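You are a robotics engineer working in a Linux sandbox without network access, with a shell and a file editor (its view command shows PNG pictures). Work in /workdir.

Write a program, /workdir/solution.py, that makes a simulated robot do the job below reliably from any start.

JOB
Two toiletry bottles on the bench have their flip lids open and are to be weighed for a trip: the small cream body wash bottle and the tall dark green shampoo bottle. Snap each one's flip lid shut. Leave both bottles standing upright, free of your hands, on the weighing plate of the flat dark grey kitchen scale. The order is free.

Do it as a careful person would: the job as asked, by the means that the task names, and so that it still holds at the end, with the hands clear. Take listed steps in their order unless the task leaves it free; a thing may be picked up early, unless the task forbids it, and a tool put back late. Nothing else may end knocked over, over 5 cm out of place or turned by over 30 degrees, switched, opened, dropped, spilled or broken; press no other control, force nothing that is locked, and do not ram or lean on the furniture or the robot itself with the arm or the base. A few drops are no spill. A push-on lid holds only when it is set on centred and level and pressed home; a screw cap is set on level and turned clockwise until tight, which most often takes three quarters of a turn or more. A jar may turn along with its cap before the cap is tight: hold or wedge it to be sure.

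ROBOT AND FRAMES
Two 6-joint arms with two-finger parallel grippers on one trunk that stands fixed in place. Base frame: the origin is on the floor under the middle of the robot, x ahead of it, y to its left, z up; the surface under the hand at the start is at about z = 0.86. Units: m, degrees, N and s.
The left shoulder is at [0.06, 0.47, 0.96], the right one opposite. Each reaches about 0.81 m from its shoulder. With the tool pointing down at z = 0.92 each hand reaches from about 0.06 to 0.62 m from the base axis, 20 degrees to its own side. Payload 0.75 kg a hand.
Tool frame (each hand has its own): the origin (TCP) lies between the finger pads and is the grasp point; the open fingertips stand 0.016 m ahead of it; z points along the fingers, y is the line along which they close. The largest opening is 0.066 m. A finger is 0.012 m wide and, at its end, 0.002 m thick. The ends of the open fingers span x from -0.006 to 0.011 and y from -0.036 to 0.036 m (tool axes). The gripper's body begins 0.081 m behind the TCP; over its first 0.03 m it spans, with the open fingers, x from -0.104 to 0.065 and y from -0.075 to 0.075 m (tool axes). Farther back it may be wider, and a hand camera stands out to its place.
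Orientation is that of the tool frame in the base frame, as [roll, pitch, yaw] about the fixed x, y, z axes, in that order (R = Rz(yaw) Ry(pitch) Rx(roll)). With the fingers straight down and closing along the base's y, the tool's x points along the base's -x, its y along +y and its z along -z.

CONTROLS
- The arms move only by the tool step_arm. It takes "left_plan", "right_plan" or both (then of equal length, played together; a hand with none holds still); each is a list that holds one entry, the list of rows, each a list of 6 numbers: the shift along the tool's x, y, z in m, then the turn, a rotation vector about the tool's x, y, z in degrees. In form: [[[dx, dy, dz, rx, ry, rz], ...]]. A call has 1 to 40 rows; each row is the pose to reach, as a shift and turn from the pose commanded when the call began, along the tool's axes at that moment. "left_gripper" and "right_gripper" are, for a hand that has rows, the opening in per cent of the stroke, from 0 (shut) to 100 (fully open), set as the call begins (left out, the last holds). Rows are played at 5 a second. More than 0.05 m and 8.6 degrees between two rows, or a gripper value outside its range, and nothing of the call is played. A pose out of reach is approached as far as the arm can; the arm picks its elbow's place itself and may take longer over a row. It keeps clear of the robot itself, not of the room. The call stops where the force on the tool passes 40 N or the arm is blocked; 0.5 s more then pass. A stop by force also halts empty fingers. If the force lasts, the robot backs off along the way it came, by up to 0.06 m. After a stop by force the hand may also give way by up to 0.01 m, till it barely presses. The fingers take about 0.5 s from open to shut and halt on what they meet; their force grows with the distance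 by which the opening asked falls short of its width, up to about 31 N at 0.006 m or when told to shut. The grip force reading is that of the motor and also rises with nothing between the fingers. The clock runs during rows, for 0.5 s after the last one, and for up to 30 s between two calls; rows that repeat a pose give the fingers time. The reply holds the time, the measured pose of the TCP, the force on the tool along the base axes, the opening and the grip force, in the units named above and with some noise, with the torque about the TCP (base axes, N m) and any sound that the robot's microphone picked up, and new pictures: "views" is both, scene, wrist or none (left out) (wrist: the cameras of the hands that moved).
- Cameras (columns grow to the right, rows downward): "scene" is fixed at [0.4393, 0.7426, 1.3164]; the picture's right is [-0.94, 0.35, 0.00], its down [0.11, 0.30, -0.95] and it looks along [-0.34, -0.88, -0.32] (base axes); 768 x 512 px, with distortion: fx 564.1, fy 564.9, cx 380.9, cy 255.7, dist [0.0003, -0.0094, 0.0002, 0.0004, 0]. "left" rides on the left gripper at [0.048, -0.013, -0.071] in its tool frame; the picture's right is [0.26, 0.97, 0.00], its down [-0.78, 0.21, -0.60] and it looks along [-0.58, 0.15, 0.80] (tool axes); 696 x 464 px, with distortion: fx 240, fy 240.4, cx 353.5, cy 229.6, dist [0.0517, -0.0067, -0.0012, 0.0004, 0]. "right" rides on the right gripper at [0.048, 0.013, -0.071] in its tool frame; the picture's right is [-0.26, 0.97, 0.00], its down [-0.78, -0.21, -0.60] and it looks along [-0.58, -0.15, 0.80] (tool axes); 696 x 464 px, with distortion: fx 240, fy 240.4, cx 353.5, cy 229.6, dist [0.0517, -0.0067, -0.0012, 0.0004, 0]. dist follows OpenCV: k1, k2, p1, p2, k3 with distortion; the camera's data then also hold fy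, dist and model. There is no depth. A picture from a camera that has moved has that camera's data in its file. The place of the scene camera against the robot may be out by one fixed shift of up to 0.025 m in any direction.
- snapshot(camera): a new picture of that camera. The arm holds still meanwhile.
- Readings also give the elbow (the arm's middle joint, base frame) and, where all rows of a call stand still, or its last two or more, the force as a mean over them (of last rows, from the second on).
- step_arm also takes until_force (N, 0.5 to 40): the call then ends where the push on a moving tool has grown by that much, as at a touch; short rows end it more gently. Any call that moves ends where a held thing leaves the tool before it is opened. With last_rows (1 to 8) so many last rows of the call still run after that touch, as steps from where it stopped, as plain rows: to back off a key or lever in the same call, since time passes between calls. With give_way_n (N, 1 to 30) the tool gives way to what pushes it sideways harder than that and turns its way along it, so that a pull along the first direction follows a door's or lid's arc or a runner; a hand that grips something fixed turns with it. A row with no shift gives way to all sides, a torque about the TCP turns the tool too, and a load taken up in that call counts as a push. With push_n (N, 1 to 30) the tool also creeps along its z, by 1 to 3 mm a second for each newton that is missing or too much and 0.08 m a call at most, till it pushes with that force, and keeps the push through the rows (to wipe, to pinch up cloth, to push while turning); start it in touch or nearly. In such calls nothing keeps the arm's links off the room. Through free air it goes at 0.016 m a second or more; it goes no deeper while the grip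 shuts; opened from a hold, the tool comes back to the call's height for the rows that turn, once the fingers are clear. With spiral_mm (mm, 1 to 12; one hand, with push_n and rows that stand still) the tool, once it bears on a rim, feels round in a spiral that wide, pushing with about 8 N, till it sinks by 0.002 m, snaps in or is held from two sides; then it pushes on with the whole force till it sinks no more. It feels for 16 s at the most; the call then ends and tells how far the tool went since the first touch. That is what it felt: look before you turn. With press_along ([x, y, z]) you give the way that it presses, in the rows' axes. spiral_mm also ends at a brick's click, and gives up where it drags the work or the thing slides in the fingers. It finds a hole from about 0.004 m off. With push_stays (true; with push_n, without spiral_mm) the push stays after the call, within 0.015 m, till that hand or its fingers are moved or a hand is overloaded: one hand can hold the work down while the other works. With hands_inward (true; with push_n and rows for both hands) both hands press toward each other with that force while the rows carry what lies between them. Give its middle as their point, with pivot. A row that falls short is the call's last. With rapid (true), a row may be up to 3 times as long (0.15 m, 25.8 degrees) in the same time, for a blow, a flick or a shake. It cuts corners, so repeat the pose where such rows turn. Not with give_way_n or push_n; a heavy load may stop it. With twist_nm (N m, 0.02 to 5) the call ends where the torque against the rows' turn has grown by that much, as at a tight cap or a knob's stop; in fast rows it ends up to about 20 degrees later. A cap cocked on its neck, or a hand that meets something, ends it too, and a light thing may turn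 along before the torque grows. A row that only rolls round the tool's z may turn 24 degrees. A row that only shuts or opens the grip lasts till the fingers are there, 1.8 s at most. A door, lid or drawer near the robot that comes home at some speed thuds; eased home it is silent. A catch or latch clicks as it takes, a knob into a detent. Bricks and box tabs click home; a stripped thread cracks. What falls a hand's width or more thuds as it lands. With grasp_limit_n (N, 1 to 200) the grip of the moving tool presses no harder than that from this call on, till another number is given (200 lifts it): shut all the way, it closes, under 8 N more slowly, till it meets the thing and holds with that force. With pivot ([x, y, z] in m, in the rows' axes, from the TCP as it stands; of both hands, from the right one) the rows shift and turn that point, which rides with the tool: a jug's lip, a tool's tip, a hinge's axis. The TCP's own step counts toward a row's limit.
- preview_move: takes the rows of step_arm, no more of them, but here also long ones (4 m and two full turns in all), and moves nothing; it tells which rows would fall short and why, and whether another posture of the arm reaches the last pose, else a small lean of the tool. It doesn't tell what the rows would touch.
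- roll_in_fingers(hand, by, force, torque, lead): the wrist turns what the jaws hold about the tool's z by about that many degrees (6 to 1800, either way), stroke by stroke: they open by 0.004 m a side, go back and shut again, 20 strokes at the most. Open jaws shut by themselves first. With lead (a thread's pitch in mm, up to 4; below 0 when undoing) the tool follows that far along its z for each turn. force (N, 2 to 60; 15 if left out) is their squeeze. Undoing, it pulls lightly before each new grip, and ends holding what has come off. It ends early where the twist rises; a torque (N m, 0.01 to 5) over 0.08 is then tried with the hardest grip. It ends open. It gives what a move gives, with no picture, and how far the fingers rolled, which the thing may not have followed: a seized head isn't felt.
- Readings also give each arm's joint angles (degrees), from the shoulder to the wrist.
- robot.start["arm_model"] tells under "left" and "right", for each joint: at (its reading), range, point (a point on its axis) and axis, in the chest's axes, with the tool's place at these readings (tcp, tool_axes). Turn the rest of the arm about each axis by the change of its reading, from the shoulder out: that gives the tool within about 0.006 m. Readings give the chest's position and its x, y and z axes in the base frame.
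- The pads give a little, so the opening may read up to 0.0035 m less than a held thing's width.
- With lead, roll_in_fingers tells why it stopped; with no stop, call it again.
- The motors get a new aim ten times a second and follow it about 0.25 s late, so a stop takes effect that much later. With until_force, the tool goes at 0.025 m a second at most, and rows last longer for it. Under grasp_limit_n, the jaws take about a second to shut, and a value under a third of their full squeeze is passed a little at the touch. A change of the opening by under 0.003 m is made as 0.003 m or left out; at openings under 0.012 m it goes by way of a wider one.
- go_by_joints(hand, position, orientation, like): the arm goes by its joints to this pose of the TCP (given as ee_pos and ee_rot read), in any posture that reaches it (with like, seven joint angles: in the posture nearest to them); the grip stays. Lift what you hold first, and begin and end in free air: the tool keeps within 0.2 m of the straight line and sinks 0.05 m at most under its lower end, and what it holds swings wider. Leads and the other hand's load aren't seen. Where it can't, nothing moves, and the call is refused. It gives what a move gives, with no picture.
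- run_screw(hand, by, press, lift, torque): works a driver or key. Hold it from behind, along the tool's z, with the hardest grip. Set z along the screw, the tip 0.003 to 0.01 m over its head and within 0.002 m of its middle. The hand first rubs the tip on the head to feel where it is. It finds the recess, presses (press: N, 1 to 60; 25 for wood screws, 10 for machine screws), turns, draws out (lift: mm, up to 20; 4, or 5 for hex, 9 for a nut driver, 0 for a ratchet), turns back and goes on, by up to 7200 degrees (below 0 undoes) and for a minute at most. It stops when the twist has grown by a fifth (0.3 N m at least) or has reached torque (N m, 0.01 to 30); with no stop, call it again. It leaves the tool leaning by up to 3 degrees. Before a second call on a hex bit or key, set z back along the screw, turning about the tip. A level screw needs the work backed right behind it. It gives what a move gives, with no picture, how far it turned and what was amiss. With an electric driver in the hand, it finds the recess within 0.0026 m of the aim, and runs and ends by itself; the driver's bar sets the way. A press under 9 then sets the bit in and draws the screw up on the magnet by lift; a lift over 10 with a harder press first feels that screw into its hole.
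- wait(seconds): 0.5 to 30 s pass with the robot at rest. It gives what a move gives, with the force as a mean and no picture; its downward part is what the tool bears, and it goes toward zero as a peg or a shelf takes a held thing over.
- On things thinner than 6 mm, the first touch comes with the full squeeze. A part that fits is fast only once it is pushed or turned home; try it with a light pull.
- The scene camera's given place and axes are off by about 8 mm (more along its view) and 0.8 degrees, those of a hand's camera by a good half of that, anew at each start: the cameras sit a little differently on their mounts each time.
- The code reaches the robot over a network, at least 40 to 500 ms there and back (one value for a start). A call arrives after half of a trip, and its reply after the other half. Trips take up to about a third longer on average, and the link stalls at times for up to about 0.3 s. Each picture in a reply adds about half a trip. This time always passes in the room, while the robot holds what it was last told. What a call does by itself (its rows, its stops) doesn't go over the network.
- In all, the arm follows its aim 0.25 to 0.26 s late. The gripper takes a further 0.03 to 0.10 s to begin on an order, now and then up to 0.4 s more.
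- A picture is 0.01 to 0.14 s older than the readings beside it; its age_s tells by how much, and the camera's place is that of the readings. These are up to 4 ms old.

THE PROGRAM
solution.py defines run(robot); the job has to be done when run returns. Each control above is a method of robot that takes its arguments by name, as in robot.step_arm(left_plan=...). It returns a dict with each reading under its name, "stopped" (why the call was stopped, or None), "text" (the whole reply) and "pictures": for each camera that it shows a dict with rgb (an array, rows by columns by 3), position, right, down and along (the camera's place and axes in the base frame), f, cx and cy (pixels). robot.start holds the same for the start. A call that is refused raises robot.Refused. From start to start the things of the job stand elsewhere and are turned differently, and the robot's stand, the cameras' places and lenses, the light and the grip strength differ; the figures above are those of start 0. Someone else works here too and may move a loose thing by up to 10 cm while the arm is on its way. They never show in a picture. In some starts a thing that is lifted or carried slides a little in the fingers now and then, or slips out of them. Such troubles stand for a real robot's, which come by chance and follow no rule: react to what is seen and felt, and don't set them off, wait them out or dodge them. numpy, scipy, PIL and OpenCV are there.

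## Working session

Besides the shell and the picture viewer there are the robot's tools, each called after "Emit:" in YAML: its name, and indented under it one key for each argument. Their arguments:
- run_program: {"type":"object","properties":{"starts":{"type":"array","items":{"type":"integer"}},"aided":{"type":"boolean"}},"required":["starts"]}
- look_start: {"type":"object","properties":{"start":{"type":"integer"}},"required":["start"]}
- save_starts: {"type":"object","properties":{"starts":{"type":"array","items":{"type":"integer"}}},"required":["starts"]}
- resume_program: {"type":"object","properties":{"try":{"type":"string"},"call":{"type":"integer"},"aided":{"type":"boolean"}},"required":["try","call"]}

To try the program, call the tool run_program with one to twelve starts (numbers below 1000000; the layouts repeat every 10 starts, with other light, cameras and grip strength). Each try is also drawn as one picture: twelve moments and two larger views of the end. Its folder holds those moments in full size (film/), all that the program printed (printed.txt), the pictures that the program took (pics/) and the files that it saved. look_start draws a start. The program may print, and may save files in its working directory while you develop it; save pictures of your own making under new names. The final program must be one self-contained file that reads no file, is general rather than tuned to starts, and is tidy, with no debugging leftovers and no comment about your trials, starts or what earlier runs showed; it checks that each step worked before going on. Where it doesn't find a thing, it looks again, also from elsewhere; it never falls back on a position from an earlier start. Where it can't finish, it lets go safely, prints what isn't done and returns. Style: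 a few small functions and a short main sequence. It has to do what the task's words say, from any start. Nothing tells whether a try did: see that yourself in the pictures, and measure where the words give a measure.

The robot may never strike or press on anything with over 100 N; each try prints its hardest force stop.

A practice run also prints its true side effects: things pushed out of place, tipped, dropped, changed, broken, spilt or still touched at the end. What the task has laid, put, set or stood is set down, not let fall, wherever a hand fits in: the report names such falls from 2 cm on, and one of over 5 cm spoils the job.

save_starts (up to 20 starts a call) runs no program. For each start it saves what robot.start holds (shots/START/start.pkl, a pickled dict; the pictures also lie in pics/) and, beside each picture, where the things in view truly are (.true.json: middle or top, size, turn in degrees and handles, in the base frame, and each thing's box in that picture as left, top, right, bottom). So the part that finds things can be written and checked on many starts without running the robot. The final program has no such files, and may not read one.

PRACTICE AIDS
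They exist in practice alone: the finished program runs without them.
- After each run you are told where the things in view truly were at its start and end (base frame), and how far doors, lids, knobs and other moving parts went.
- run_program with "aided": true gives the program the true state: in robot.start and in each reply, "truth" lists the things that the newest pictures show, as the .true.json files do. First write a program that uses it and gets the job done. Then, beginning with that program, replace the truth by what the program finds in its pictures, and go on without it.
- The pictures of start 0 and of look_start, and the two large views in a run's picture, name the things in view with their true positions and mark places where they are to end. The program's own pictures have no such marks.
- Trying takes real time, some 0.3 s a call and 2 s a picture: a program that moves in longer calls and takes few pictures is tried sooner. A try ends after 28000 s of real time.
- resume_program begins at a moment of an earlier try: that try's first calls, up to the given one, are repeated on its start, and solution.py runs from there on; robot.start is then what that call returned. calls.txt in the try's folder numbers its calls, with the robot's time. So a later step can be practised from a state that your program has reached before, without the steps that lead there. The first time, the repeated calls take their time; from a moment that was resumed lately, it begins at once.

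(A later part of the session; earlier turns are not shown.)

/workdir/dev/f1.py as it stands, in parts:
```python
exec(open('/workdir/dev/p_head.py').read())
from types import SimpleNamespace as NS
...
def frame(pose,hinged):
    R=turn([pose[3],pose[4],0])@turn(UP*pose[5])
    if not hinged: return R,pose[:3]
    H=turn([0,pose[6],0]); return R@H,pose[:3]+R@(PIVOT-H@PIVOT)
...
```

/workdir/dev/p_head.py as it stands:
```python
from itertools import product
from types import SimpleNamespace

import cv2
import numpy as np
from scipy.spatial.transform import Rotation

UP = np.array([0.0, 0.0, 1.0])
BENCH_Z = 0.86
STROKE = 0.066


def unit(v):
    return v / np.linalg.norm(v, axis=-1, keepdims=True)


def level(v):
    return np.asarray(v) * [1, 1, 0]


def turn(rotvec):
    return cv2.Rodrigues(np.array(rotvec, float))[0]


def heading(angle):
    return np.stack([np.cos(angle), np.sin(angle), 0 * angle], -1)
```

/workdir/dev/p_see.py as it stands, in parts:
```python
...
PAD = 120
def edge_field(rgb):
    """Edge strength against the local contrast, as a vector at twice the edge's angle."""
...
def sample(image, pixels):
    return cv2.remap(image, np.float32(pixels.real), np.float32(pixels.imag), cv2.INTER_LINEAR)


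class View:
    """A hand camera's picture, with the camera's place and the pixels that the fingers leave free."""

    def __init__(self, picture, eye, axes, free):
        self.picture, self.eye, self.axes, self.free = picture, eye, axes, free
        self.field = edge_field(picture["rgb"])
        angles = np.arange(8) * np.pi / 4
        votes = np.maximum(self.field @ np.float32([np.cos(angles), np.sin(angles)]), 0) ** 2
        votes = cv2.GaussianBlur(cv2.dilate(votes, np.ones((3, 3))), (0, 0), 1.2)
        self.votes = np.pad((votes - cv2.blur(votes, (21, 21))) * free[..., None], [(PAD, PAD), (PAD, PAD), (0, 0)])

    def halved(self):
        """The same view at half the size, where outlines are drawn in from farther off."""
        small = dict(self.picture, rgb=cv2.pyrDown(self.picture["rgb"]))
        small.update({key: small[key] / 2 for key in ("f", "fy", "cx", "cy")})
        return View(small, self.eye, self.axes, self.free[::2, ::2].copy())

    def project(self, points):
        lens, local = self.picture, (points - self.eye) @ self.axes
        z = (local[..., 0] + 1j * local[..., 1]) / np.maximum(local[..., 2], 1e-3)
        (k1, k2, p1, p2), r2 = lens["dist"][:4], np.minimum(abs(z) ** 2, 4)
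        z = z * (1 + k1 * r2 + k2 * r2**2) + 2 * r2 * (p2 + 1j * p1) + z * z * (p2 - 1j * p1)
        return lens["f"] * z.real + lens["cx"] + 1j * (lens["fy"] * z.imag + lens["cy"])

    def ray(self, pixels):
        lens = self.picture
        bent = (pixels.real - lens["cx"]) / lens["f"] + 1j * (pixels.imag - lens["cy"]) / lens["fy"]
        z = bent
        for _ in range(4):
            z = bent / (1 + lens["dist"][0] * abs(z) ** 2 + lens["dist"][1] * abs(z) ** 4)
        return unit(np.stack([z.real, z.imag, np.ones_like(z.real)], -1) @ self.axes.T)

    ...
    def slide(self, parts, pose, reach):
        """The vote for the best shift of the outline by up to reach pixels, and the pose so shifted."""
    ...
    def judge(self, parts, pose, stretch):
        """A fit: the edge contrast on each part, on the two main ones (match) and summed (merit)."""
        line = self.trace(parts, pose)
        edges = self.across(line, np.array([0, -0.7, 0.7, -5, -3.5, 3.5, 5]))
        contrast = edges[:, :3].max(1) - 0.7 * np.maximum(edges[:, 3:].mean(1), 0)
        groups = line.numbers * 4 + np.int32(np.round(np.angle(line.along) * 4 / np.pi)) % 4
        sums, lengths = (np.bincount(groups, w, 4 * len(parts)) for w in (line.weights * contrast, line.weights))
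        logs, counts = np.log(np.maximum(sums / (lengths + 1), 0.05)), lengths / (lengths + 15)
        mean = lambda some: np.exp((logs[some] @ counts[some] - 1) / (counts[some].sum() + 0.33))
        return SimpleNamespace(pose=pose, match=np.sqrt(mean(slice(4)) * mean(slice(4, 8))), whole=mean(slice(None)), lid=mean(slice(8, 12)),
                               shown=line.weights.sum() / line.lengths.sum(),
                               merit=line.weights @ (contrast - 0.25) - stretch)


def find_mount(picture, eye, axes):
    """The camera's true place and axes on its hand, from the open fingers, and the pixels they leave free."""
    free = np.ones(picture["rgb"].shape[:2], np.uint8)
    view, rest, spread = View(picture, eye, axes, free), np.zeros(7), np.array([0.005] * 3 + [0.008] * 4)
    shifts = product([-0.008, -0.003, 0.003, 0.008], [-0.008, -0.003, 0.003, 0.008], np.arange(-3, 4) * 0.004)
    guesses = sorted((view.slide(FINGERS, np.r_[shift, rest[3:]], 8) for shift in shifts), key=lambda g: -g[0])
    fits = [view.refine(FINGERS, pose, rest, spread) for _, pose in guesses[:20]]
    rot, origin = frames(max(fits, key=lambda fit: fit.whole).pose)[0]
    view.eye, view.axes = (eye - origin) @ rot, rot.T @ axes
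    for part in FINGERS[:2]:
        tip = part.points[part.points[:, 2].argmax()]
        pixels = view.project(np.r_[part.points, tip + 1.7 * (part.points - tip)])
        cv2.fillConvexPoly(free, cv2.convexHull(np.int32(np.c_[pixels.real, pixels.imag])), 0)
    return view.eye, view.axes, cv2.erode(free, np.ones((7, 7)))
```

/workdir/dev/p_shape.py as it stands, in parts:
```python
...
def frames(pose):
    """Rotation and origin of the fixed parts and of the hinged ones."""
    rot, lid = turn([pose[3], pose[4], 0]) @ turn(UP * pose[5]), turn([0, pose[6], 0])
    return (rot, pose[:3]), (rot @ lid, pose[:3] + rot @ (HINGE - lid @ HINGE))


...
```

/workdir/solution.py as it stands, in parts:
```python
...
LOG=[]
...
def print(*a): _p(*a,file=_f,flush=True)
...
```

```bash
cd /workdir/dev; python - <<'E'
s=open('p_see.py').read()
a=s.index('class View:'); b=s.index('    def project(self')
s=s[:a]+'''class View:
    """A hand camera's picture and place. What lies behind the hidden sets of points is left out."""

    def __init__(self, picture, eye, axes, hidden=()):
        self.picture, self.eye, self.axes, self.hidden = picture, eye, axes, hidden
        self.field, free = edge_field(picture["rgb"]), np.ones(picture["rgb"].shape[:2], np.uint8)
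        for pixels in map(self.project, hidden):
            cv2.fillConvexPoly(free, cv2.convexHull(np.int32(np.c_[pixels.real, pixels.imag])), 0)
        self.free = cv2.erode(free, np.ones((5, 5)))
        angles = np.arange(8) * np.pi / 4
        votes = np.maximum(self.field @ np.float32([np.cos(angles), np.sin(angles)]), 0) ** 2
        votes = cv2.GaussianBlur(cv2.dilate(votes, np.ones((3, 3))), (0, 0), 1.2)
        votes = (votes - cv2.blur(votes, (21, 21))) * self.free[..., None]
        self.votes = np.pad(votes, [(PAD, PAD), (PAD, PAD), (0, 0)])

    def halved(self):
        """The same view at half the size, where outlines are drawn in from farther off."""
        small = dict(self.picture, rgb=cv2.pyrDown(self.picture["rgb"]))
        small.update({key: small[key] / 2 for key in ("f", "fy", "cx", "cy")})
        return View(small, self.eye, self.axes, self.hidden)

'''+s[b:]
a=s.index('        return SimpleNamespace(pose=pose, match'); 
s=s[:a]+'''        return SimpleNamespace(pose=pose, match=np.sqrt(mean(slice(4)) * mean(slice(4, 8))), whole=mean(slice(None)),
                               merit=line.weights @ (contrast - 0.25) - stretch)


def find_mount(picture, eye, axes):
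    """The camera's true place and axes on its hand, from the open fingers in its picture."""
    view, rest, spread = View(picture, eye, axes), np.zeros(7), np.array([0.005] * 3 + [0.008] * 4)
    shifts = product([-0.008, -0.003, 0.003, 0.008], [-0.008, -0.003, 0.003, 0.008], np.arange(-3, 4) * 0.004)
    guesses = ranked(view.slide(FINGERS, np.r_[shift, rest[3:]], 8) for shift in shifts)
    fits = [view.refine(FINGERS, pose, rest, spread) for pose in guesses[:20]]
    rot, origin = frames(max(fits, key=lambda fit: fit.whole).pose)[0]
    return (eye - origin) @ rot, rot.T @ axes


def finger_hulls(width):
    """Points that enclose each finger at this opening, in the tool frame."""
    tips = [part.points[part.points[:, 2].argmax()] for part in FINGERS[:2]]
    return [np.r_[part.points, 1.7 * part.points - 0.7 * tip] - [0, np.sign(tip[1]) * (STROKE - width) / 2, 0]
            for part, tip in zip(FINGERS, tips)]
'''
s=s.replace('''class View:''','''def ranked(guesses):
    return [pose for _, pose in sorted(guesses, key=lambda guess: -guess[0])]


class View:''')
open('p_see.py','w').write(s)
E
cat > p_thing.py <<'E'
OPEN = np.radians(110)


class Thing:
    """Something to be found: its shape, a colour test for probe points on it, and where it was last seen."""

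    def __init__(self, name, parts, height, probes, tint):
        self.name, self.parts, self.height, self.probes, self.tint = name, parts, height, np.array(probes), tint
        self.hinged, self.floor, self.pose, self.sighting = parts[-1].hinged, BENCH_Z, None, None

    @property
    def top(self):
        return self.pose[:3]

    @property
    def lid(self):
        return np.degrees(self.pose[6])

    def points(self, which=slice(None)):
        placed = frames(self.pose)
        return np.concatenate([p.points @ placed[p.hinged][0].T + placed[p.hinged][1] for p in self.parts[which]])

    def refine(self, view, pose):
        prior = np.r_[pose[:2], self.floor + self.height, 0, 0, pose[5:]]
        return view.refine(self.parts, pose, prior, np.array([0.05, 0.05, 0.02, 0.06, 0.06, 0.3, 0.3]))

    def tinted(self, view, pose):
        rot, origin = frames(pose)[0]
        pixels = view.project(self.probes @ rot.T + origin)[:, None]
        return self.tint(*np.median(sample(view.picture["rgb"], pixels)[:, 0], 0))

    def search(self, view, centre, radius):
        """Fits from a scan of the whole picture, for the thing standing within radius of the centre."""
        fits, yaws = [], np.radians(np.arange(0, 360, 30 if self.hinged else 10))
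        lid = OPEN if self.pose is None else self.pose[6]
        for stage in ([view.halved(), view] if self.hinged else [view.halved()]):
            rows, columns = np.nonzero(stage.free[12::24, 12::24])
            rays = stage.ray(12 + 12j + 24 * (columns + 1j * rows))
            spots = stage.eye + rays * (self.floor + self.height - stage.eye[2]) / np.minimum(rays[:, 2:], -1e-3)
            spots = spots[np.linalg.norm(level(spots - centre), axis=1) < radius]
            guesses = ranked(stage.slide(self.parts, np.r_[s, 0, 0, yaw, lid], 14) for s, yaw in product(spots, yaws))
            guesses = [pose for pose in guesses[:200] if self.tinted(stage, pose)]
            fits += [self.refine(view, self.refine(stage, pose).pose) for pose in guesses[:20]]
        return [fit for fit in fits if self.tinted(view, fit.pose)]

    def track(self, view):
        """Fits close to where the thing was last seen."""
        poses = [np.r_[view.eye + (self.top - view.eye) * far, 0, 0, self.pose[5:]] for far in (0.92, 1, 1.08)]
        return [self.refine(view, self.refine(stage, stage.slide(self.parts, pose, 24)[1]).pose)
                for stage, pose in product((view.halved(), view), poses)]

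    def read_lid(self, view, fit):
        """The best fit at about the same place, over all yaws and lid angles."""
        fits, yaws = [fit], fit.pose[5] + np.radians(np.arange(0, 360, 15))
        for lid in np.radians([0, 20, 45, 70, 90, 110, 140]):
            guesses = ranked(view.slide(self.parts, np.r_[fit.pose[:5], yaw, lid], 14) for yaw in yaws)
            fits += [self.refine(view, pose) for pose in guesses[:6]]
        return max(fits, key=lambda fit: fit.merit + 8 * (np.cos(fit.pose[5:] - self.pose[5:]) > 0.95).sum())

    def find(self, view):
        """The thing in this view, at or around its last place; None if it isn't seen."""
        score = lambda fit: fit.match - 0.05 * (np.linalg.norm(fit.pose[:3] - self.top) > 0.03)
        fits = self.track(view)
        if max(map(score, fits)) < 0.34:
            fits += self.search(view, self.top, 0.17)
        fit = max(fits, key=score)
        fit = self.read_lid(view, fit) if self.hinged else fit
        return fit if score(fit) > 0.24 else None


def things():
    return (Thing("body wash", BODY_WASH, 0.127, list(product((-0.007, 0.007), (-0.007, 0.007), [0])),
                  lambda r, g, b: r > 100 and b > 0.68 * r and g < r + 15),
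            Thing("shampoo", SHAMPOO, 0.197, [(0, 0, z) for z in np.linspace(-0.1, -0.04, 5)],
                  lambda r, g, b: r < 80),
            Thing("scale", SCALE, 0.018, list(product((-0.07, 0, 0.05), (-0.05, 0, 0.05), [0])),
                  lambda r, g, b: r < b + 30))
E
cat > p_arm.py <<'E'
# Moving.

SAFE_Z = 1.13


def tool_axes(azimuth, pitch, roll=0.0):
    """Tool frames whose fingers point along azimuth, pitch below level (radians)."""
    angles = np.stack(np.broadcast_arrays(azimuth, np.pi / 2 + pitch, roll), -1)
    return Rotation.from_euler("ZYZ", angles).as_matrix()


class Arm:
    """One arm, moved to absolute poses. Joint friction is fed forward; joint offsets are learnt from what it sees."""

    def __init__(self, robot, side):
        self.robot, self.side, self.reading = robot, side, robot.start
        model, picture = robot.start["arm_model"][side], robot.start["pictures"][side]
        points = np.array(model["point"])
        self.shoulder = points[1] + robot.start["chest position"]
        self.upper, self.fore, self.hand = np.linalg.norm(np.diff([*points[1::2], model["tcp"]], axis=0), axis=1)
        self.slack, self.offsets, self.lessons, self.stopped = np.zeros(3), np.zeros(6), [], False
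        pos, axes = self.raw
        optics = np.transpose([picture[key] for key in ("right", "down", "along")])
        self.eye, self.optics = find_mount(picture, (picture["position"] - pos) @ axes, axes.T @ optics)

    @property
    def raw(self):
        angles = self.reading[self.side + "_ee_rot"]
        return np.array(self.reading[self.side + "_ee_pos"]), Rotation.from_euler("xyz", angles, True).as_matrix()

    @property
    def pose(self):
        return self.bend(*self.raw, self.offsets)

    @property
    def width(self):
        return self.reading[self.side + "_width"]

    def azimuth(self, point):
        return np.arctan2(*(point - self.shoulder)[1::-1])

    def posture(self, pos, axes):
        """Base, shoulder and elbow angles for tool poses, and the wrist's offset from the shoulder."""
        wrist = pos - self.hand * axes[..., 2] - self.shoulder
        span = np.linalg.norm(wrist, axis=-1)
        corner = lambda a, b: np.arccos(np.clip((span**2 + a * a - b * b) / (2 * span * a), -1, 1))
        rise, drop = corner(self.upper, self.fore), corner(self.fore, self.upper)
        base = np.arctan2(wrist[..., 1], wrist[..., 0])
        return np.stack([base, -np.arcsin(wrist[..., 2] / span) - rise, rise + drop], -1), wrist

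    def strain(self, pos, axes):
        """Zero for easy poses, growing toward the edge of reach and the wrist's limits."""
        q, wrist = self.posture(pos, axes)
        span, reach = np.linalg.norm(wrist, axis=-1), np.linalg.norm(wrist[..., :2], axis=-1)
        slope = (q[..., 1] + q[..., 2])[..., None]
        forearm = heading(q[..., 0]) * np.cos(slope) - UP * np.sin(slope)
        below = -heading(q[..., 0]) * np.sin(slope) - UP * np.cos(slope)
        bend = np.degrees(np.arctan2((axes[..., 2] * below).sum(-1), (axes[..., 2] * forearm).sum(-1)))
        excess = [(span - (self.upper + self.fore - 0.04)) / 0.015, (0.17 - reach) / 0.03,
                  (22 - bend) / 8, (bend - 108) / 6]
        return sum(np.maximum(e, 0) ** 2 for e in excess)

    def joints(self, pos, axes):
        """A point on each joint's axis and its direction, from the shoulder out."""
        q, wrist = self.posture(pos, axes)
        across = np.cross(UP, heading(q[0]))
        elbow = self.upper * turn(across * q[1]) @ heading(q[0])
        forearm = unit(wrist - elbow)
        return (self.shoulder + np.array([0 * UP, 0 * UP, elbow, wrist, wrist, wrist]),
                np.array([UP, across, across, forearm, unit(np.cross(forearm, axes[:, 2])), axes[:, 2]]))

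    def bend(self, pos, axes, angles):
        """The tool's pose with each joint turned on by its angle."""
        for point, axis, angle in reversed(list(zip(*self.joints(pos, axes), angles))):
            rot = turn(axis * angle)
            pos, axes = point + rot @ (pos - point), rot @ axes
        return pos, axes

    def lead(self, pos, axes):
        """The command under which friction and sag leave the readings at this pose."""
        far = np.hypot(*self.posture(pos, axes)[1][:2]) - 0.35
        return self.bend(pos, axes, np.radians(self.slack * [0.13, 0.9 + 2.0 * far, 0.42] - UP[[0, 2, 1]] * (0.7 + 3.3 * far)))

    def step(self, rows, opening):
        orders = {self.side + "_plan": [rows]}
        if opening is not None:
            orders[self.side + "_gripper"] = 100 * opening / STROKE
        self.reading = self.robot.step_arm(**orders)
        self.stopped = bool(self.reading["stopped"])
        return not self.stopped

    def play(self, poses, opening):
        """Runs through tool poses, one a row, in a single call; False if it was stopped."""
        start_pos, start_axes = self.raw if self.stopped else self.lead(*self.raw)
        rows, last = [], self.posture(*self.pose)[0]
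        for pose in poses:
            q = self.posture(*pose)[0]
            self.slack, last = np.clip(self.slack + np.clip(np.degrees(q - last) / 0.1, -1, 1), -1, 1), q
            pos, axes = self.lead(*self.bend(*pose, -self.offsets))
            spin = Rotation.from_matrix(start_axes.T @ axes).as_rotvec(degrees=True)
            rows.append(np.r_[start_axes.T @ (pos - start_pos), spin].tolist())
        return self.step(rows, opening)

    def move(self, pos, axes, speed=0.1, opening=None):
        """Goes to a pose in a straight line, easing in and out; False if it was stopped."""
        start_pos, start_axes = self.pose
        spin = Rotation.from_matrix(axes @ start_axes.T).as_rotvec()
        seconds = max(np.linalg.norm(pos - start_pos) / speed, np.linalg.norm(spin) / 0.5)
        shares = (1 - np.cos(np.linspace(0, np.pi, int(8 * seconds) + 3)[1:])) / 2
        poses = [(start_pos + s * (pos - start_pos), turn(s * spin) @ start_axes) for s in shares]
        return all(self.play(poses[first:first + 40], opening) for first in range(0, len(poses), 40))

    def settle(self, pos, axes, speed=0.04):
        """Moves to a pose and corrects what is left; False if it was stopped."""
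        for _ in range(3):
            if np.linalg.norm(self.pose[0] - pos) > 0.0015 and not self.move(pos, axes, speed):
                return False
        return True

    def travel(self, pos, axes):
        """Goes to a pose by a way that passes above the bottles."""
        raised = lambda p, a: (p + (UP - a[:, 2]) * max(SAFE_Z - p[2], 0) / (1 - a[2, 2]), a)
        for goal in (raised(*self.pose), raised(pos, axes), (pos, axes)):
            if np.linalg.norm(self.pose[0] - goal[0]) + 0.2 * np.linalg.norm(self.pose[1] - goal[1]) > 0.015:
                if not (self.move(*goal) or self.move(*goal, speed=0.04)):
                    raise Unfinished(f"the {self.side} arm is blocked")

    def rest(self, swing=-15, pitch=72):
        """Goes high up on its own side, from where the camera overlooks the bench."""
        side = np.sign(self.shoulder[1])
        self.travel(np.array([0.27, 0.27 * side, 1.28]), tool_axes(*np.radians([swing * side, pitch])))

    def grip(self, opening):
        self.step([[0.0] * 6] * 5, opening)

    def view(self, hidden=()):
        self.reading = self.robot.snapshot(camera=self.side)
        pos, axes = self.pose
        fingers = [pos + hull @ axes.T for hull in finger_hulls(self.width)]
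        return View(self.reading["pictures"][self.side], pos + axes @ self.eye, axes @ self.optics, [*fingers, *hidden])

    def learn(self, thing, pose):
        """Sets the joint offsets so that things stand upright on their floor and stay put between two looks."""
        points, axes = self.joints(*self.pose)
        slopes = np.c_[np.cross(axes, pose[:3] - points), axes].T
        lesson = np.c_[slopes, pose[:6] - slopes @ self.offsets]
        blur = 0.002 + 0.01 * np.linalg.norm(pose[:3] - self.pose[0])
        self.lessons += [(lesson[2] - np.eye(7)[6] * (thing.floor + thing.height)) / blur, *lesson[3:5] / 0.016]
        if thing.sighting and thing.sighting[0] is self and np.linalg.norm(pose[:3] - thing.top) < 0.03:
            self.lessons += list((lesson - thing.sighting[1])[:2] / (1.4 * blur))
        rows, weights = np.array(self.lessons), 1.0
        for _ in range(8):
            normal = rows.T * weights @ rows
            self.offsets = -np.linalg.solve(normal[:6, :6] + np.eye(6) / 0.05**2, normal[:6, 6])
            weights = 1 / (1 + (rows @ np.r_[self.offsets, 1] / 2) ** 2)
        thing.pose, thing.sighting = np.r_[lesson @ np.r_[self.offsets, 1], pose[6]], (self, lesson)
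E
cat > p_job.py <<'E'
# The job.

TIP = np.array([0.0025, 0.0, 0.017])
PLATE = np.array([-0.018, 0.0, 0.0])
STANDOFF = 0.05
SHUT = 5


def grid(*ranges):
    return [np.radians(g.ravel()) for g in np.meshgrid(*ranges)]


def miss(angle, wanted, spread):
    return ((np.degrees(angle) - wanted) / spread) ** 2


def drop(axes):
    """How far the lower corner of a fingertip lies under its middle."""
    return 0.005 * abs(axes[2, 0])


def jaw(bottle, axes):
    """The fingers' closing direction, toward the hinge."""
    return axes[..., 1] * np.sign(axes[..., 1] @ heading(bottle.pose[5]))[..., None]


def pinch_point(bottle, axes):
    """Where the open fingers stand, one before the collar and one behind the lid, with equal room."""
    pos = bottle.top + 0.01 * level(axes[:, 2]) - 0.009 * UP - axes @ TIP
    extent = (bottle.points(slice(1, 3)) - pos) @ axes[:, 1]
    return pos + axes[:, 1] * (extent.max() + extent.min()) / 2


def grasp_point(bottle, axes):
    return bottle.top + 0.005 * unit(level(axes[:, 2])) + (drop(axes) - 0.016) * UP - axes @ TIP


class Job:
    def __init__(self, robot):
        self.arms = Arm(robot, "left"), Arm(robot, "right")
        *self.bottles, self.scale = things()
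        self.corner = None

    def nearest(self, point):
        return min(self.arms, key=lambda arm: np.linalg.norm(point - arm.shoulder))

    def look(self, arm, thing):
        """Takes a picture and updates the thing's pose; gives how well it matched, or 0."""
        hidden = [b.points() for b in self.bottles if b.pose is not None and not thing.hinged]
        fit = thing.find(arm.view(hidden))
        if fit:
            arm.learn(thing, fit.pose)
        return fit.match if fit else 0

    def inspect(self, arm, thing):
        """Looks at a thing from above, from one side after another, until two views have shown it."""
        distance, slant = (0.23, 0.33) if thing.hinged else (0.4, 0.5)
        swing, pitch = grid(np.arange(-50, 51, 5), np.arange(30, 86, 2.5))
        sight, matches = arm.eye + distance * arm.optics @ unit([0, -slant, 1]), []
        for aside in (-15, 20, -40, 45):
            axes = tool_axes(arm.azimuth(thing.top) + swing, pitch)
            pos = thing.top - axes @ sight
            low = np.maximum(SAFE_Z - pos[:, 2], 0) / 0.01
            best = np.argmin(arm.strain(pos, axes) + miss(swing, aside, 12) + miss(pitch, 75, 20) + low**2)
            arm.travel(pos[best], axes[best])
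            matches.append(self.look(arm, thing))
            if matches[-1] and max(matches) > 0.33 and np.count_nonzero(matches) > 1:
                return True
        return False

    def discover(self, thing):
        """Searches the bench for a thing with both cameras, and makes sure of it from closer by."""
        for swing, pitch in ((-15, 72), (-15, 58), (-45, 70), (20, 70), (-15, 86)):
            fits, thing.pose = [], None
            for arm in self.arms:
                arm.rest(swing, pitch)
                fits += thing.search(arm.view(), np.array([0.4, arm.shoulder[1] / 2, 0]), 0.5)
            fit = max(fits, key=lambda fit: fit.match, default=None)
            if fit and fit.match > 0.3:
                thing.pose, thing.sighting = fit.pose, None
                if self.inspect(self.nearest(thing.top), thing):
                    return
        thing.pose = None
        raise Unfinished(f"the {thing.name} was not found standing on the bench")

    def relocate(self, arm, thing):
        if not self.inspect(arm, thing):
            self.discover(thing)

    def effort(self, arm, bottle, pos, axes):
        """The cost of tool poses and their approach: strain, and the other bottle's nearness to the hand."""
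        cost = arm.strain(pos, axes) + arm.strain(pos - 0.07 * axes[..., 2], axes)
        for other in self.bottles:
            if other is not bottle and other.pose is not None:
                local = (other.top + np.outer([0.01, -0.05], UP) - pos) @ axes
                room = np.linalg.norm(local[..., :2], axis=-1) - np.interp(local[..., 2], [-0.07, 0.04], [0.13, 0.04])
                cost = cost + (np.minimum(room, 0) ** 2).sum(-1) / 0.01**2
        return cost

    def pinch_axes(self, arm, bottle):
        swing, pitch, roll = grid(np.arange(-80, 81, 5), np.arange(30, 91, 5), np.arange(-90, 91, 5))
        axes = tool_axes(arm.azimuth(bottle.top) + swing, pitch, roll)
        closing = jaw(bottle, axes)
        skew = np.arccos(np.clip(unit(level(closing)) @ heading(bottle.pose[5]), -1, 1))
        cost = miss(np.arcsin(closing[:, 2]), 10, 6) + miss(skew, 0, 15) + miss(swing, 0, 45) + miss(pitch, 55, 20)
        return axes[np.argmin(cost + miss(roll, 0, 60) + self.effort(arm, bottle, bottle.top, axes))]

    def grasp_axes(self, arm, bottle):
        """A grasp on the cap that spares the lid's tab, at a pitch that also reaches the scale."""
        swing, pitch = grid(np.arange(-80, 81, 2.5), np.arange(15, 56, 2.5))
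        azimuth, goal = arm.azimuth(bottle.top) + swing, self.spot(bottle) + UP * bottle.height
        axes = tool_axes(azimuth, pitch)
        tab = np.degrees(np.arccos(-np.cos(azimuth - bottle.pose[5])))
        cost = (np.maximum(np.minimum(tab - 35, 158 - tab), 0) / 6) ** 2 + miss(swing, 0, 40) + miss(pitch, 45, 15)
        cost += self.effort(arm, bottle, bottle.top, axes) + arm.strain(goal, tool_axes(arm.azimuth(goal), pitch))
        return axes[np.argmin(cost)]

    def close_in(self, arm, bottle, aim, axes, gaps):
        """Nears a pose step by step, looking after each; False if the bottle isn't as it was."""
        before = bottle.pose
        for gap in gaps:
            if not (arm.settle(aim(bottle, axes) - gap * axes[:, 2], axes) and self.look(arm, bottle)):
                return False
            if np.linalg.norm(bottle.top - before[:3]) > 0.015 or np.cos(bottle.pose[5] - before[5]) < 0.95:
                return False
        return True

    def approach(self, arm, bottle, choose, aim):
        """Brings the open fingers to stand just short of the cap, and gives their axes."""
        for _ in range(5):
            axes, planned = choose(arm, bottle), bottle.pose
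            arm.travel(aim(bottle, axes) - 0.08 * axes[:, 2] + 0.015 * UP, axes)
            if not self.look(arm, bottle):
                self.relocate(arm, bottle)
            elif np.linalg.norm(bottle.top - planned[:3]) < 0.025 and np.cos(bottle.pose[5] - planned[5]) > 0.97:
                if self.close_in(arm, bottle, aim, axes, (STANDOFF, STANDOFF)):
                    return axes
        raise Unfinished(f"the {bottle.name} could not be approached")

    def back_off(self, arm, bottle):
        """Opens the fingers, draws them back and looks at the bottle."""
        arm.grip(STROKE)
        pos, axes = arm.pose
        arm.move(pos - 0.055 * axes[:, 2] + 0.005 * UP, axes, 0.05)
        bottle.sighting = None
        if not self.look(arm, bottle):
            self.relocate(arm, bottle)
            return False
        return True

    def raise_lid(self, arm, bottle, axes):
        """Pinches the lid upright against the collar, so that the bottle is not pushed over."""
        if self.close_in(arm, bottle, pinch_point, axes, (0.022, 0)):
            start, closing = pinch_point(bottle, axes), jaw(bottle, axes)
            shift = closing * ((bottle.top - start) @ closing + 0.002)
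            for share, width in ((0.33, 0.056), (0.67, 0.046), (1, 0.038), (1, 0.033)):
                arm.move(start + share * shift, axes, opening=width)
        return self.back_off(arm, bottle)

    def press_lid(self, arm, bottle, axes):
        """Folds the lid over with the shut fingertips and presses it until it clicks."""
        tip = lambda back, up: bottle.top + back * heading(bottle.pose[5]) + (up + drop(axes)) * UP - axes @ TIP
        arm.move(tip(0.01, 0.06), axes)
        arm.move(tip(0.046, 0.05), axes, opening=0)
        arm.settle(tip(0.044, 0.021), axes)
        for back, up in ((0.02, 0.021), (0.006, 0.019), (-0.003, 0.012)):
            arm.move(tip(back, up), axes, 0.03)
        for _ in range(5):
            if "click" in arm.reading["text"] or arm.stopped:
                break
            arm.move(level(tip(-0.004, 0)) + UP * (arm.pose[0][2] - 0.004), axes, 0.02)
        arm.move(arm.pose[0] + 0.02 * UP, axes, 0.04)
        bottle.pose[6] = 0
        return self.back_off(arm, bottle)

    def shut_lid(self, arm, bottle):
        for _ in range(4):
            axes = self.approach(arm, bottle, self.pinch_axes, pinch_point)
            if bottle.lid < 100 or self.raise_lid(arm, bottle, axes):
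                if bottle.lid < 103 and self.press_lid(arm, bottle, axes) and bottle.lid < SHUT:
                    return
        raise Unfinished(f"the lid of the {bottle.name} would not shut")

    def spot(self, bottle, corner=None):
        """The bottle's place on the plate: the two stand at opposite ends of a diagonal."""
        corner = self.corner if corner is None else corner
        reach = 0.031 if bottle is self.bottles[0] else -0.028
        return self.scale.top + turn(UP * self.scale.pose[5]) @ (PLATE + reach * corner)

    def choose_corner(self):
        """Takes the diagonal that keeps each bottle on its own side and closest to its arm."""
        way = lambda bottle, corner: self.spot(bottle, corner) - self.nearest(bottle.top).shoulder
        corners = np.array(list(product((-1, 1), (-1, 1), [0])))
        self.corner = min(corners, key=lambda corner: sum(np.sum(way(b, corner) ** 2) ** 2 for b in self.bottles))

    def carry(self, arm, bottle, foot, azimuth, speed):
        """Moves the held bottle, upright, to have its foot at a point; False if it was lost on the way."""
        pos, axes = arm.pose
        swing = azimuth - np.arctan2(axes[1, 2], axes[0, 2])
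        change = turn(UP * swing) @ turn(-level(bottle.pose[3:6]))
        goal, held = foot + bottle.height * UP + change @ (pos - bottle.top), (bottle.top - pos) @ axes
        for _ in range(3):
            if arm.move(goal, change @ axes, speed) or "left the tool" in arm.reading["stopped"]:
                break
        pos, axes = arm.pose
        bottle.pose = np.r_[pos + axes @ held, 0, 0, bottle.pose[5] + swing, bottle.pose[6]]
        bottle.floor = bottle.top[2] - bottle.height
        return not arm.stopped and arm.width > 0.02

    def look_in_hand(self, arm, bottle):
        """Updates how the bottle hangs in the fingers."""
        fit = max(bottle.track(arm.view()), key=lambda fit: fit.match)
        if fit.match > 0.25:
            bottle.pose = fit.pose

    def over_scale(self, point, margin):
        local = (point - self.scale.top) @ turn(UP * self.scale.pose[5]) - PLATE
        return abs(local[:2]).max() < 0.07 - margin

    def transfer(self, arm, bottle):
        """Lifts the held bottle just clear of the scale, takes it there and sets it down."""
        helper, watched = self.arms[arm is self.arms[0]], copy(self.scale)
        seen = self.look(helper, watched)
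        axes = arm.pose[1]
        if not self.carry(arm, bottle, level(bottle.top) + UP * (self.scale.top[2] + 0.016),
                          np.arctan2(axes[1, 2], axes[0, 2]), 0.04):
            return
        for _ in range(3):
            self.look_in_hand(arm, bottle)
            spot, before = self.spot(bottle), watched.pose
            if not self.carry(arm, bottle, spot + 0.016 * UP, arm.azimuth(spot), 0.06):
                return
            if not (seen and self.look(helper, watched)) or np.linalg.norm(watched.top - before[:3]) < 0.012:
                break
            self.scale.pose = self.scale.pose + (watched.pose - before) * [1, 1, 0, 0, 0, 1, 0]
        self.look_in_hand(arm, bottle)
        for height in (0.009, 0.003, -0.003):
            if not self.carry(arm, bottle, spot + height * UP, arm.azimuth(spot), 0.02):
                return

    def weigh(self, arm, bottle):
        """Takes the bottle by its cap and stands it on the plate."""
        self.relocate(arm, self.scale)
        axes = self.approach(arm, bottle, self.grasp_axes, grasp_point)
        if self.close_in(arm, bottle, grasp_point, axes, (0.022, 0)):
            arm.grip(0)
            if 0.025 < arm.width < 0.035:
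                self.transfer(arm, bottle)
                bottle.floor = BENCH_Z + self.scale.height * self.over_scale(bottle.top, -0.015)
                bottle.pose[2] = bottle.floor + bottle.height
        self.back_off(arm, bottle)

    def on_plate(self, bottle):
        return self.over_scale(bottle.top, 0.027) and np.hypot(*bottle.pose[3:5]) < np.radians(5)

    def finish(self, bottle):
        """Works on a bottle until it is seen shut and standing on the plate."""
        arm = self.nearest(bottle.top)
        for _ in range(6):
            if bottle.lid > SHUT:
                self.shut_lid(arm, bottle)
            elif not self.on_plate(bottle):
                self.weigh(arm, bottle)
            else:
                break
        arm.rest()


def run(robot):
    job = Job(robot)
    try:
        for thing in (*job.bottles, job.scale):
            job.discover(thing)
        job.choose_corner()
        for arm in job.arms:
            arm.rest()
        for bottle in job.bottles:
            job.finish(bottle)
    except Unfinished as trouble:
        print("Not done:", trouble)
E
python - <<'E'
s=open('/workdir/dev/p_head.py').read()
if 'import copy' not in s:
    s=s.replace('from itertools','from copy import copy\nfrom itertools').replace('def unit(v)','class Unfinished(Exception):\n    """The job cannot be taken any further."""\n\n\ndef unit(v)')
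open('/workdir/dev/p_head.py','w').write(s)
E
cat > p_log.py <<'E'
import pickle, time, traceback
_f=open('log.txt','w'); LOG=[]; _T={}; _depth=[0]
def say(*a): _f.write('  '*_depth[0]+' '.join(str(x) for x in a)+'\n'); _f.flush()
_N={'body wash':'body wash bottle','shampoo':'shampoo bottle','scale':'kitchen scale'}
def _tr(name):
    t=_T.get(_N[name])
    if not t: return ''
    if name=='scale': return f"T {t['centre'][:2]} yaw {(t['yaw']-90)%360:.0f}"
    return f"T {t['centre'][:2]} {t['foot_top_z']} tilt {t['tilt']} yaw {(t['yaw']+90)%360:.0f} lid {_T.get(_N[name]+' flip lid',{}).get('now')}"
def _ps(p): return f"{np.round(p[:3],4).tolist()} tilt {np.degrees(p[3:5]).round(1).tolist()} yaw {np.degrees(p[5])%360:.0f} lid {np.degrees(p[6]):.1f}"
_cur=['body wash']; _last={}
def _wrap(cls,name,after=None,before=None):
    f=getattr(cls,name)
    def g(self,*a,**k):
        if before: before(self,*a,**k); _depth[0]+=1
        try: r=f(self,*a,**k)
        finally:
            if before: _depth[0]-=1
        if after: after(self,r,*a,**k)
        return r
    setattr(cls,name,g)
def _up(r): _T.update({t['name']:t for t in r.get('truth') or []})
def _step(self,r,rows,opening,*a,**k):
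    _up(self.reading); ex=[x for x in self.reading['text'].split('\n') if not x.startswith(('left','right','chest','clock','stops so'))]
    if ex or self.stopped: say('!!',self.side,self.reading['clock'],self.reading['stopped'],ex,self.reading[self.side+'_ft_force'])
def _move(self,r,pos,axes,speed=0.1,opening=None):
    p,A=self.pose; say('mv',self.side[0],self.reading['clock'],np.round(pos,3).tolist(),'err',np.round((p-pos)*1000,1).tolist(),round(np.degrees(np.linalg.norm(Rotation.from_matrix(A@axes.T).as_rotvec())),1),'w',self.width,'F',np.round(self.reading[self.side+'_ft_force']).tolist(),_tr(_cur[0]) if speed<0.09 or opening is not None else '')
def _view(self,r,*a):
    _up(self.reading); _last['v']=len(LOG); LOG.append(dict(side=self.side,picture=r.picture,eye=r.eye,axes=r.axes,hidden=[np.float32(h) for h in r.hidden],truth=dict(_T),raw=self.raw,width=self.width,offsets=self.offsets,clock=self.reading['clock']))
def _find(self,r,view,*a): LOG[-1].update(name=self.name,prior=self.pose.copy(),floor=self.floor,fit=r and r.pose)
def _look(self,r,arm,thing): say('LOOK',_last['v'],arm.side[0],thing.name,round(r,2),_ps(thing.pose),'|',_tr(thing.name),'off',np.degrees(arm.offsets).round(1).tolist())
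def _hand(self,r,arm,thing): LOG[-1].update(name=thing.name,fit=thing.pose.copy(),floor=thing.floor); say('HAND',_last['v'],_ps(thing.pose),'rel',np.round((thing.top-arm.pose[0])*1000,1).tolist(),'|',_tr(thing.name))
def _search(self,r,*a):
    f=max(r,key=lambda f:f.match,default=None); say('search',_last['v'],self.name,f and (round(f.match,2),_ps(f.pose)))
def _ax(self,r,arm,bottle):
    e=Rotation.from_matrix(r).as_euler('ZYZ'); say('axes swing,pitch,roll',np.degrees([e[0]-arm.azimuth(bottle.top),e[1]-np.pi/2,e[2]]).round().tolist(),'lean',np.degrees(np.arcsin(jaw(bottle,r)[2])).round(),'hinge rel',round((np.degrees(bottle.pose[5]-e[0])+180)%360-180),'strain',arm.strain(bottle.top,r).round(1))
_wrap(Arm,'step',_step); _wrap(Arm,'move',_move); _wrap(Arm,'view',_view); _wrap(Thing,'find',_find); _wrap(Thing,'search',_search)
_wrap(Arm,'grip',lambda s,r,o: say('grip',o,s.width,s.reading[s.side+'_gripper_force'],_tr(_cur[0])))
_wrap(Job,'look',_look); _wrap(Job,'look_in_hand',_hand); _wrap(Job,'pinch_axes',_ax); _wrap(Job,'grasp_axes',_ax)
def _hd(n):
    def b(self,*a,**k):
        for x in a:
            if isinstance(x,Thing) and x.hinged: _cur[0]=x.name
        say('>',n,*[x.name for x in a if isinstance(x,Thing)])
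    return b
for _n in list(vars(Job)):
    if _n in 'discover inspect approach back_off raise_lid lift_lid press_lid shut_lid transfer weigh finish stand_up check'.split(): _wrap(Job,_n,before=_hd(_n))
_run=run
def run(robot):
    t=time.time(); _up(robot.start)
    try: _run(robot)
    except BaseException: say(traceback.format_exc()); raise
    finally: say('END real',round(time.time()-t),'cpu',round(time.process_time())); pickle.dump(LOG,open('log.pkl','wb'))
E
cat > build.sh <<'E'
#!/bin/bash
cd /workdir/dev
python - "$@" <<'P'
import sys
parts=['p_head','p_shape','p_see','p_thing','p_arm','p_job']+sys.argv[1:]
open('/workdir/solution.py','w').write('\n\n\n'.join(open(p+'.py').read().strip('\n') for p in parts)+'\n')
P
python -m py_compile /workdir/solution.py && wc -l /workdir/solution.py
E
chmod +x build.sh; ./build.sh p_log
```

```text
828 /workdir/solution.py
```

Emit:
run_program:
  starts: [10]
  aided: true

```text
start 10: the program crashed; ended at 3 s after 2 calls; force stops 0; side effects: none; picture: runs/008_start10/film.png
truly, at the start (base frame, m): body wash bottle flip lid middle [0.314, 0.333, 1.002], turned to 110.0 degrees (shut 0.0, open 150.0); body wash bottle middle [0.32, 0.31, 0.923], turned 15.0 degrees; kitchen scale pan top [0.35, 0.072, 0.878], turned 180.0 degrees; shampoo bottle flip lid middle [0.334, -0.097, 1.072], turned to 110.0 degrees (shut 0.0, open 150.0); shampoo bottle middle [0.327, -0.074, 0.958], turned -162.0 degrees; kitchen scale tare button middle [0.295, 0.176, 0.879], slid to -0.0 (shut 0.0, open 0.002); kitchen scale middle [0.35, 0.09, 0.869], turned 180.0 degrees; clothespin middle [0.483, -0.371, 0.869], turned -89.0 degrees; clothespin jaw middle [0.503, -0.372, 0.869], turned to -0.0 degrees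 (shut 0.0, open 14.0); clothespin middle [0.511, -0.375, 0.869], turned -88.0 degrees; clothespin jaw middle [0.531, -0.367, 0.869], turned to -0.0 degrees (shut 0.0, open 14.0); clothespin jaw middle [0.475, -0.277, 0.869], turned to -0.0 degrees (shut 0.0, open 14.0); clothespin middle [0.539, -0.37, 0.869], turned -87.0 degrees; clothespin middle [0.483, -0.28, 0.869], turned -86.0 degrees; peg tray middle [0.53, -0.325, 0.872], turned -90.0 degrees; clothespin jaw middle [0.559, -0.37, 0.869], turned to -0.0 degrees (shut 0.0, open 14.0)
truly, at the end (base frame, m): body wash bottle flip lid middle [0.314, 0.333, 1.002], turned to 110.0 degrees (shut 0.0, open 150.0); body wash bottle middle [0.32, 0.31, 0.923], turned 15.0 degrees; kitchen scale pan top [0.35, 0.072, 0.878], turned 180.0 degrees; shampoo bottle flip lid middle [0.334, -0.097, 1.072], turned to 110.0 degrees (shut 0.0, open 150.0); shampoo bottle middle [0.327, -0.074, 0.958], turned -162.0 degrees; clothespin jaw middle [0.475, -0.368, 0.869], turned to -0.0 degrees (shut 0.0, open 14.0); clothespin middle [0.483, -0.371, 0.869], turned -89.0 degrees; clothespin jaw middle [0.503, -0.372, 0.869], turned to -0.0 degrees (shut 0.0, open 14.0); clothespin middle [0.511, -0.375, 0.869], turned -88.0 degrees; clothespin jaw middle [0.531, -0.367, 0.869], turned to -0.0 degrees (shut 0.0, open 14.0); clothespin jaw middle [0.475, -0.277, 0.869], turned to -0.0 degrees (shut 0.0, open 14.0); clothespin middle [0.539, -0.37, 0.869], turned -87.0 degrees; clothespin middle [0.483, -0.28, 0.869], turned -86.0 degrees; peg tray middle [0.53, -0.325, 0.872], turned -90.0 degrees; clothespin jaw middle [0.559, -0.37, 0.869], turned to -0.0 degrees (shut 0.0, open 14.0); clothespin jaw middle [0.503, -0.272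, 0.869], turned to -0.0 degrees (shut 0.0, open 14.0)
truly, parts that move: body wash bottle flip lid turns from 0 (shut) to 150 (open) degrees: 110 at the start, 110 to 110 on the way, 110 at the end; shampoo bottle flip lid turns from 0 (shut) to 150 (open) degrees: 110 at the start, 110 to 110 on the way, 110 at the end; kitchen scale tare button slides from 0 (shut) to 2 (open) mm: -0 at the start, -0 to -0 on the way, -0 at the end; clothespin jaw turns from 0 (shut) to 14 (open) degrees: -0 at the start, -0 to -0 on the way, -0 at the end; clothespin jaw turns from 0 (shut) to 14 (open) degrees: -0 at the start, -0 to -0 on the way, -0 at the end; clothespin jaw turns from 0 (shut) to 14 (open) degrees: -0 at the start, -0 to -0 on the way, -0 at the end; clothespin jaw turns from 0 (shut) to 14 (open) degrees: -0 at the start, -0 to -0 on the way, -0 at the end; clothespin jaw turns from 0 (shut) to 14 (open) degrees: -0 at the start, -0 to -0 on the way, -0 at the end
Traceback (most recent call last):
  File "solution.py", line 826, in run
    try: _run(robot)
         ~~~~^^^^^^^
  File "solution.py", line 766, in run
    job.discover(thing)
    ~~~~~~~~~~~~^^^^^^^
  File "solution.py", line 791, in g
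    try: r=f(self,*a,**k)
           ~^^^^^^^^^^^^^
  File "solution.py", line 570, in discover
    fits += thing.search(arm.view(), np.array([0.4, arm.shoulder[1] / 2, 0]), 0.5)
                         ~~~~~~~~^^
  File "solution.py", line 791, in g
    try: r=f(self,*a,**k)
           ~^^^^^^^^^^^^^
  File "solution.py", line 473, in view
    pos, axes = self.pose
                ^^^^^^^^^
  File "solution.py", line 368, in pose
    return self.bend(*self.raw, self.offsets)
                      ^^^^^^^^
  File "solution.py", line 363, in raw
    angles = self.reading[self.side + "_ee_rot"]
             ~~~~~~~~~~~~^^^^^^^^^^^^^^^^^^^^^^^
KeyError: 'left_ee_rot'
```

```bash
cd /workdir/dev; python - <<'E'
s=open('p_arm.py').read()
a=s.index('    def __init__'); b=s.index('    def azimuth')
s=s[:a]+'''    def __init__(self, robot, side):
        self.robot, self.side = robot, side
        model, picture = robot.start["arm_model"][side], robot.start["pictures"][side]
        points = np.array(model["point"])
        self.shoulder = points[1] + robot.start["chest position"]
        self.upper, self.fore, self.hand = np.linalg.norm(np.diff([*points[1::2], model["tcp"]], axis=0), axis=1)
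        self.slack, self.offsets, self.lessons = np.zeros(3), np.zeros(6), []
        self.read(robot.start)
        pos, axes = self.raw
        self.nominal = (picture["position"] - pos) @ axes, axes.T @ camera_axes(picture)
        self.eye, self.optics = find_mount(picture, *self.nominal)

    def read(self, reply):
        self.reply, self.stopped, self.width = reply, reply.get("stopped"), reply[self.side + "_width"]
        axes = Rotation.from_euler("xyz", reply[self.side + "_ee_rot"], degrees=True).as_matrix()
        self.raw = np.array(reply[self.side + "_ee_pos"]), axes

    @property
    def pose(self):
        return self.bend(*self.raw, self.offsets)

'''+s[b:]
s=s.replace('''        self.reading = self.robot.step_arm(**orders)
        self.stopped = bool(self.reading["stopped"])
''','''        self.read(self.robot.step_arm(**orders))
''')
s=s.replace('''        self.reading = self.robot.snapshot(camera=self.side)
        pos, axes = self.pose
''','''        picture = self.robot.snapshot(camera=self.side)["pictures"][self.side]
        axes = Rotation.from_matrix(camera_axes(picture) @ self.nominal[1].T).as_matrix()
        self.raw = picture["position"] - axes @ self.nominal[0], axes
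        pos, axes = self.pose
''').replace('View(self.reading["pictures"][self.side], pos','View(picture, pos')
s=s.replace('''class Arm:''','''def camera_axes(picture):
    return np.transpose([picture["right"], picture["down"], picture["along"]])


class Arm:''')
open('p_arm.py','w').write(s)
s=open('p_job.py').read().replace('arm.reading["text"]','arm.reply["text"]').replace('arm.reading["stopped"]','arm.stopped'); open('p_job.py','w').write(s)
s=open('p_log.py').read().replace('self.reading','self.reply').replace('s.reading','s.reply').replace("    _up(self.reply); _last['v']","    _last['v']").replace("    t=time.time(); _up(robot.start)","""    t=time.time(); _up(robot.start); snap=robot.snapshot
    def snapshot(**k):
        r=snap(**k); _up(r); return r
    robot.snapshot=snapshot"""); open('p_log.py','w').write(s)
E
./build.sh p_log
```

```text
833 /workdir/solution.py
```

Emit:
run_program:
  starts: [10]
  aided: true

```text
start 10: the program ran to its end; ended at 263 s after 154 calls; force stops 0; side effects: none; picture: runs/009_start10/film.png
truly, at the start (base frame, m): body wash bottle flip lid middle [0.314, 0.333, 1.002], turned to 110.0 degrees (shut 0.0, open 150.0); body wash bottle middle [0.32, 0.31, 0.923], turned 15.0 degrees; kitchen scale pan top [0.35, 0.072, 0.878], turned 180.0 degrees; shampoo bottle flip lid middle [0.334, -0.097, 1.072], turned to 110.0 degrees (shut 0.0, open 150.0); shampoo bottle middle [0.327, -0.074, 0.958], turned -162.0 degrees; kitchen scale tare button middle [0.295, 0.176, 0.879], slid to -0.0 (shut 0.0, open 0.002); kitchen scale middle [0.35, 0.09, 0.869], turned 180.0 degrees; clothespin middle [0.483, -0.371, 0.869], turned -89.0 degrees; clothespin jaw middle [0.503, -0.372, 0.869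], turned to -0.0 degrees (shut 0.0, open 14.0); clothespin middle [0.511, -0.375, 0.869], turned -88.0 degrees; clothespin jaw middle [0.531, -0.367, 0.869], turned to -0.0 degrees (shut 0.0, open 14.0); clothespin jaw middle [0.475, -0.277, 0.869], turned to -0.0 degrees (shut 0.0, open 14.0); clothespin middle [0.539, -0.37, 0.869], turned -87.0 degrees; clothespin middle [0.483, -0.28, 0.869], turned -86.0 degrees; peg tray middle [0.53, -0.325, 0.872], turned -90.0 degrees; clothespin jaw middle [0.559, -0.37, 0.869], turned to -0.0 degrees (shut 0.0, open 14.0)
truly, at the end (base frame, m): body wash bottle flip lid middle [0.386, 0.104, 1.009], turned to -0.0 degrees (shut 0.0, open 150.0); body wash bottle middle [0.385, 0.104, 0.941], turned 24.0 degrees; kitchen scale pan top [0.35, 0.072, 0.878], turned 180.0 degrees; shampoo bottle flip lid middle [0.324, 0.049, 1.079], turned to -0.0 degrees (shut 0.0, open 150.0); shampoo bottle middle [0.324, 0.048, 0.976], turned -168.0 degrees; kitchen scale tare button middle [0.295, 0.176, 0.879], slid to -0.0 (shut 0.0, open 0.002)
truly, parts that move: body wash bottle flip lid turns from 0 (shut) to 150 (open) degrees: 110 at the start, -0 to 110 on the way, -0 at the end; shampoo bottle flip lid turns from 0 (shut) to 150 (open) degrees: 110 at the start, 0 to 110 on the way, -0 at the end; kitchen scale tare button slides from 0 (shut) to 2 (open) mm: -0 at the start, -0 to -0 on the way, -0 at the end; clothespin jaw turns from 0 (shut) to 14 (open) degrees: -0 at the start, -0 to -0 on the way, -0 at the end; clothespin jaw turns from 0 (shut) to 14 (open) degrees: -0 at the start, -0 to -0 on the way, -0 at the end; clothespin jaw turns from 0 (shut) to 14 (open) degrees: -0 at the start, -0 to -0 on the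 way, -0 at the end; clothespin jaw turns from 0 (shut) to 14 (open) degrees: -0 at the start, -0 to -0 on the way, -0 at the end; clothespin jaw turns from 0 (shut) to 14 (open) degrees: -0 at the start, -0 to -0 on the way, -0 at the end
```

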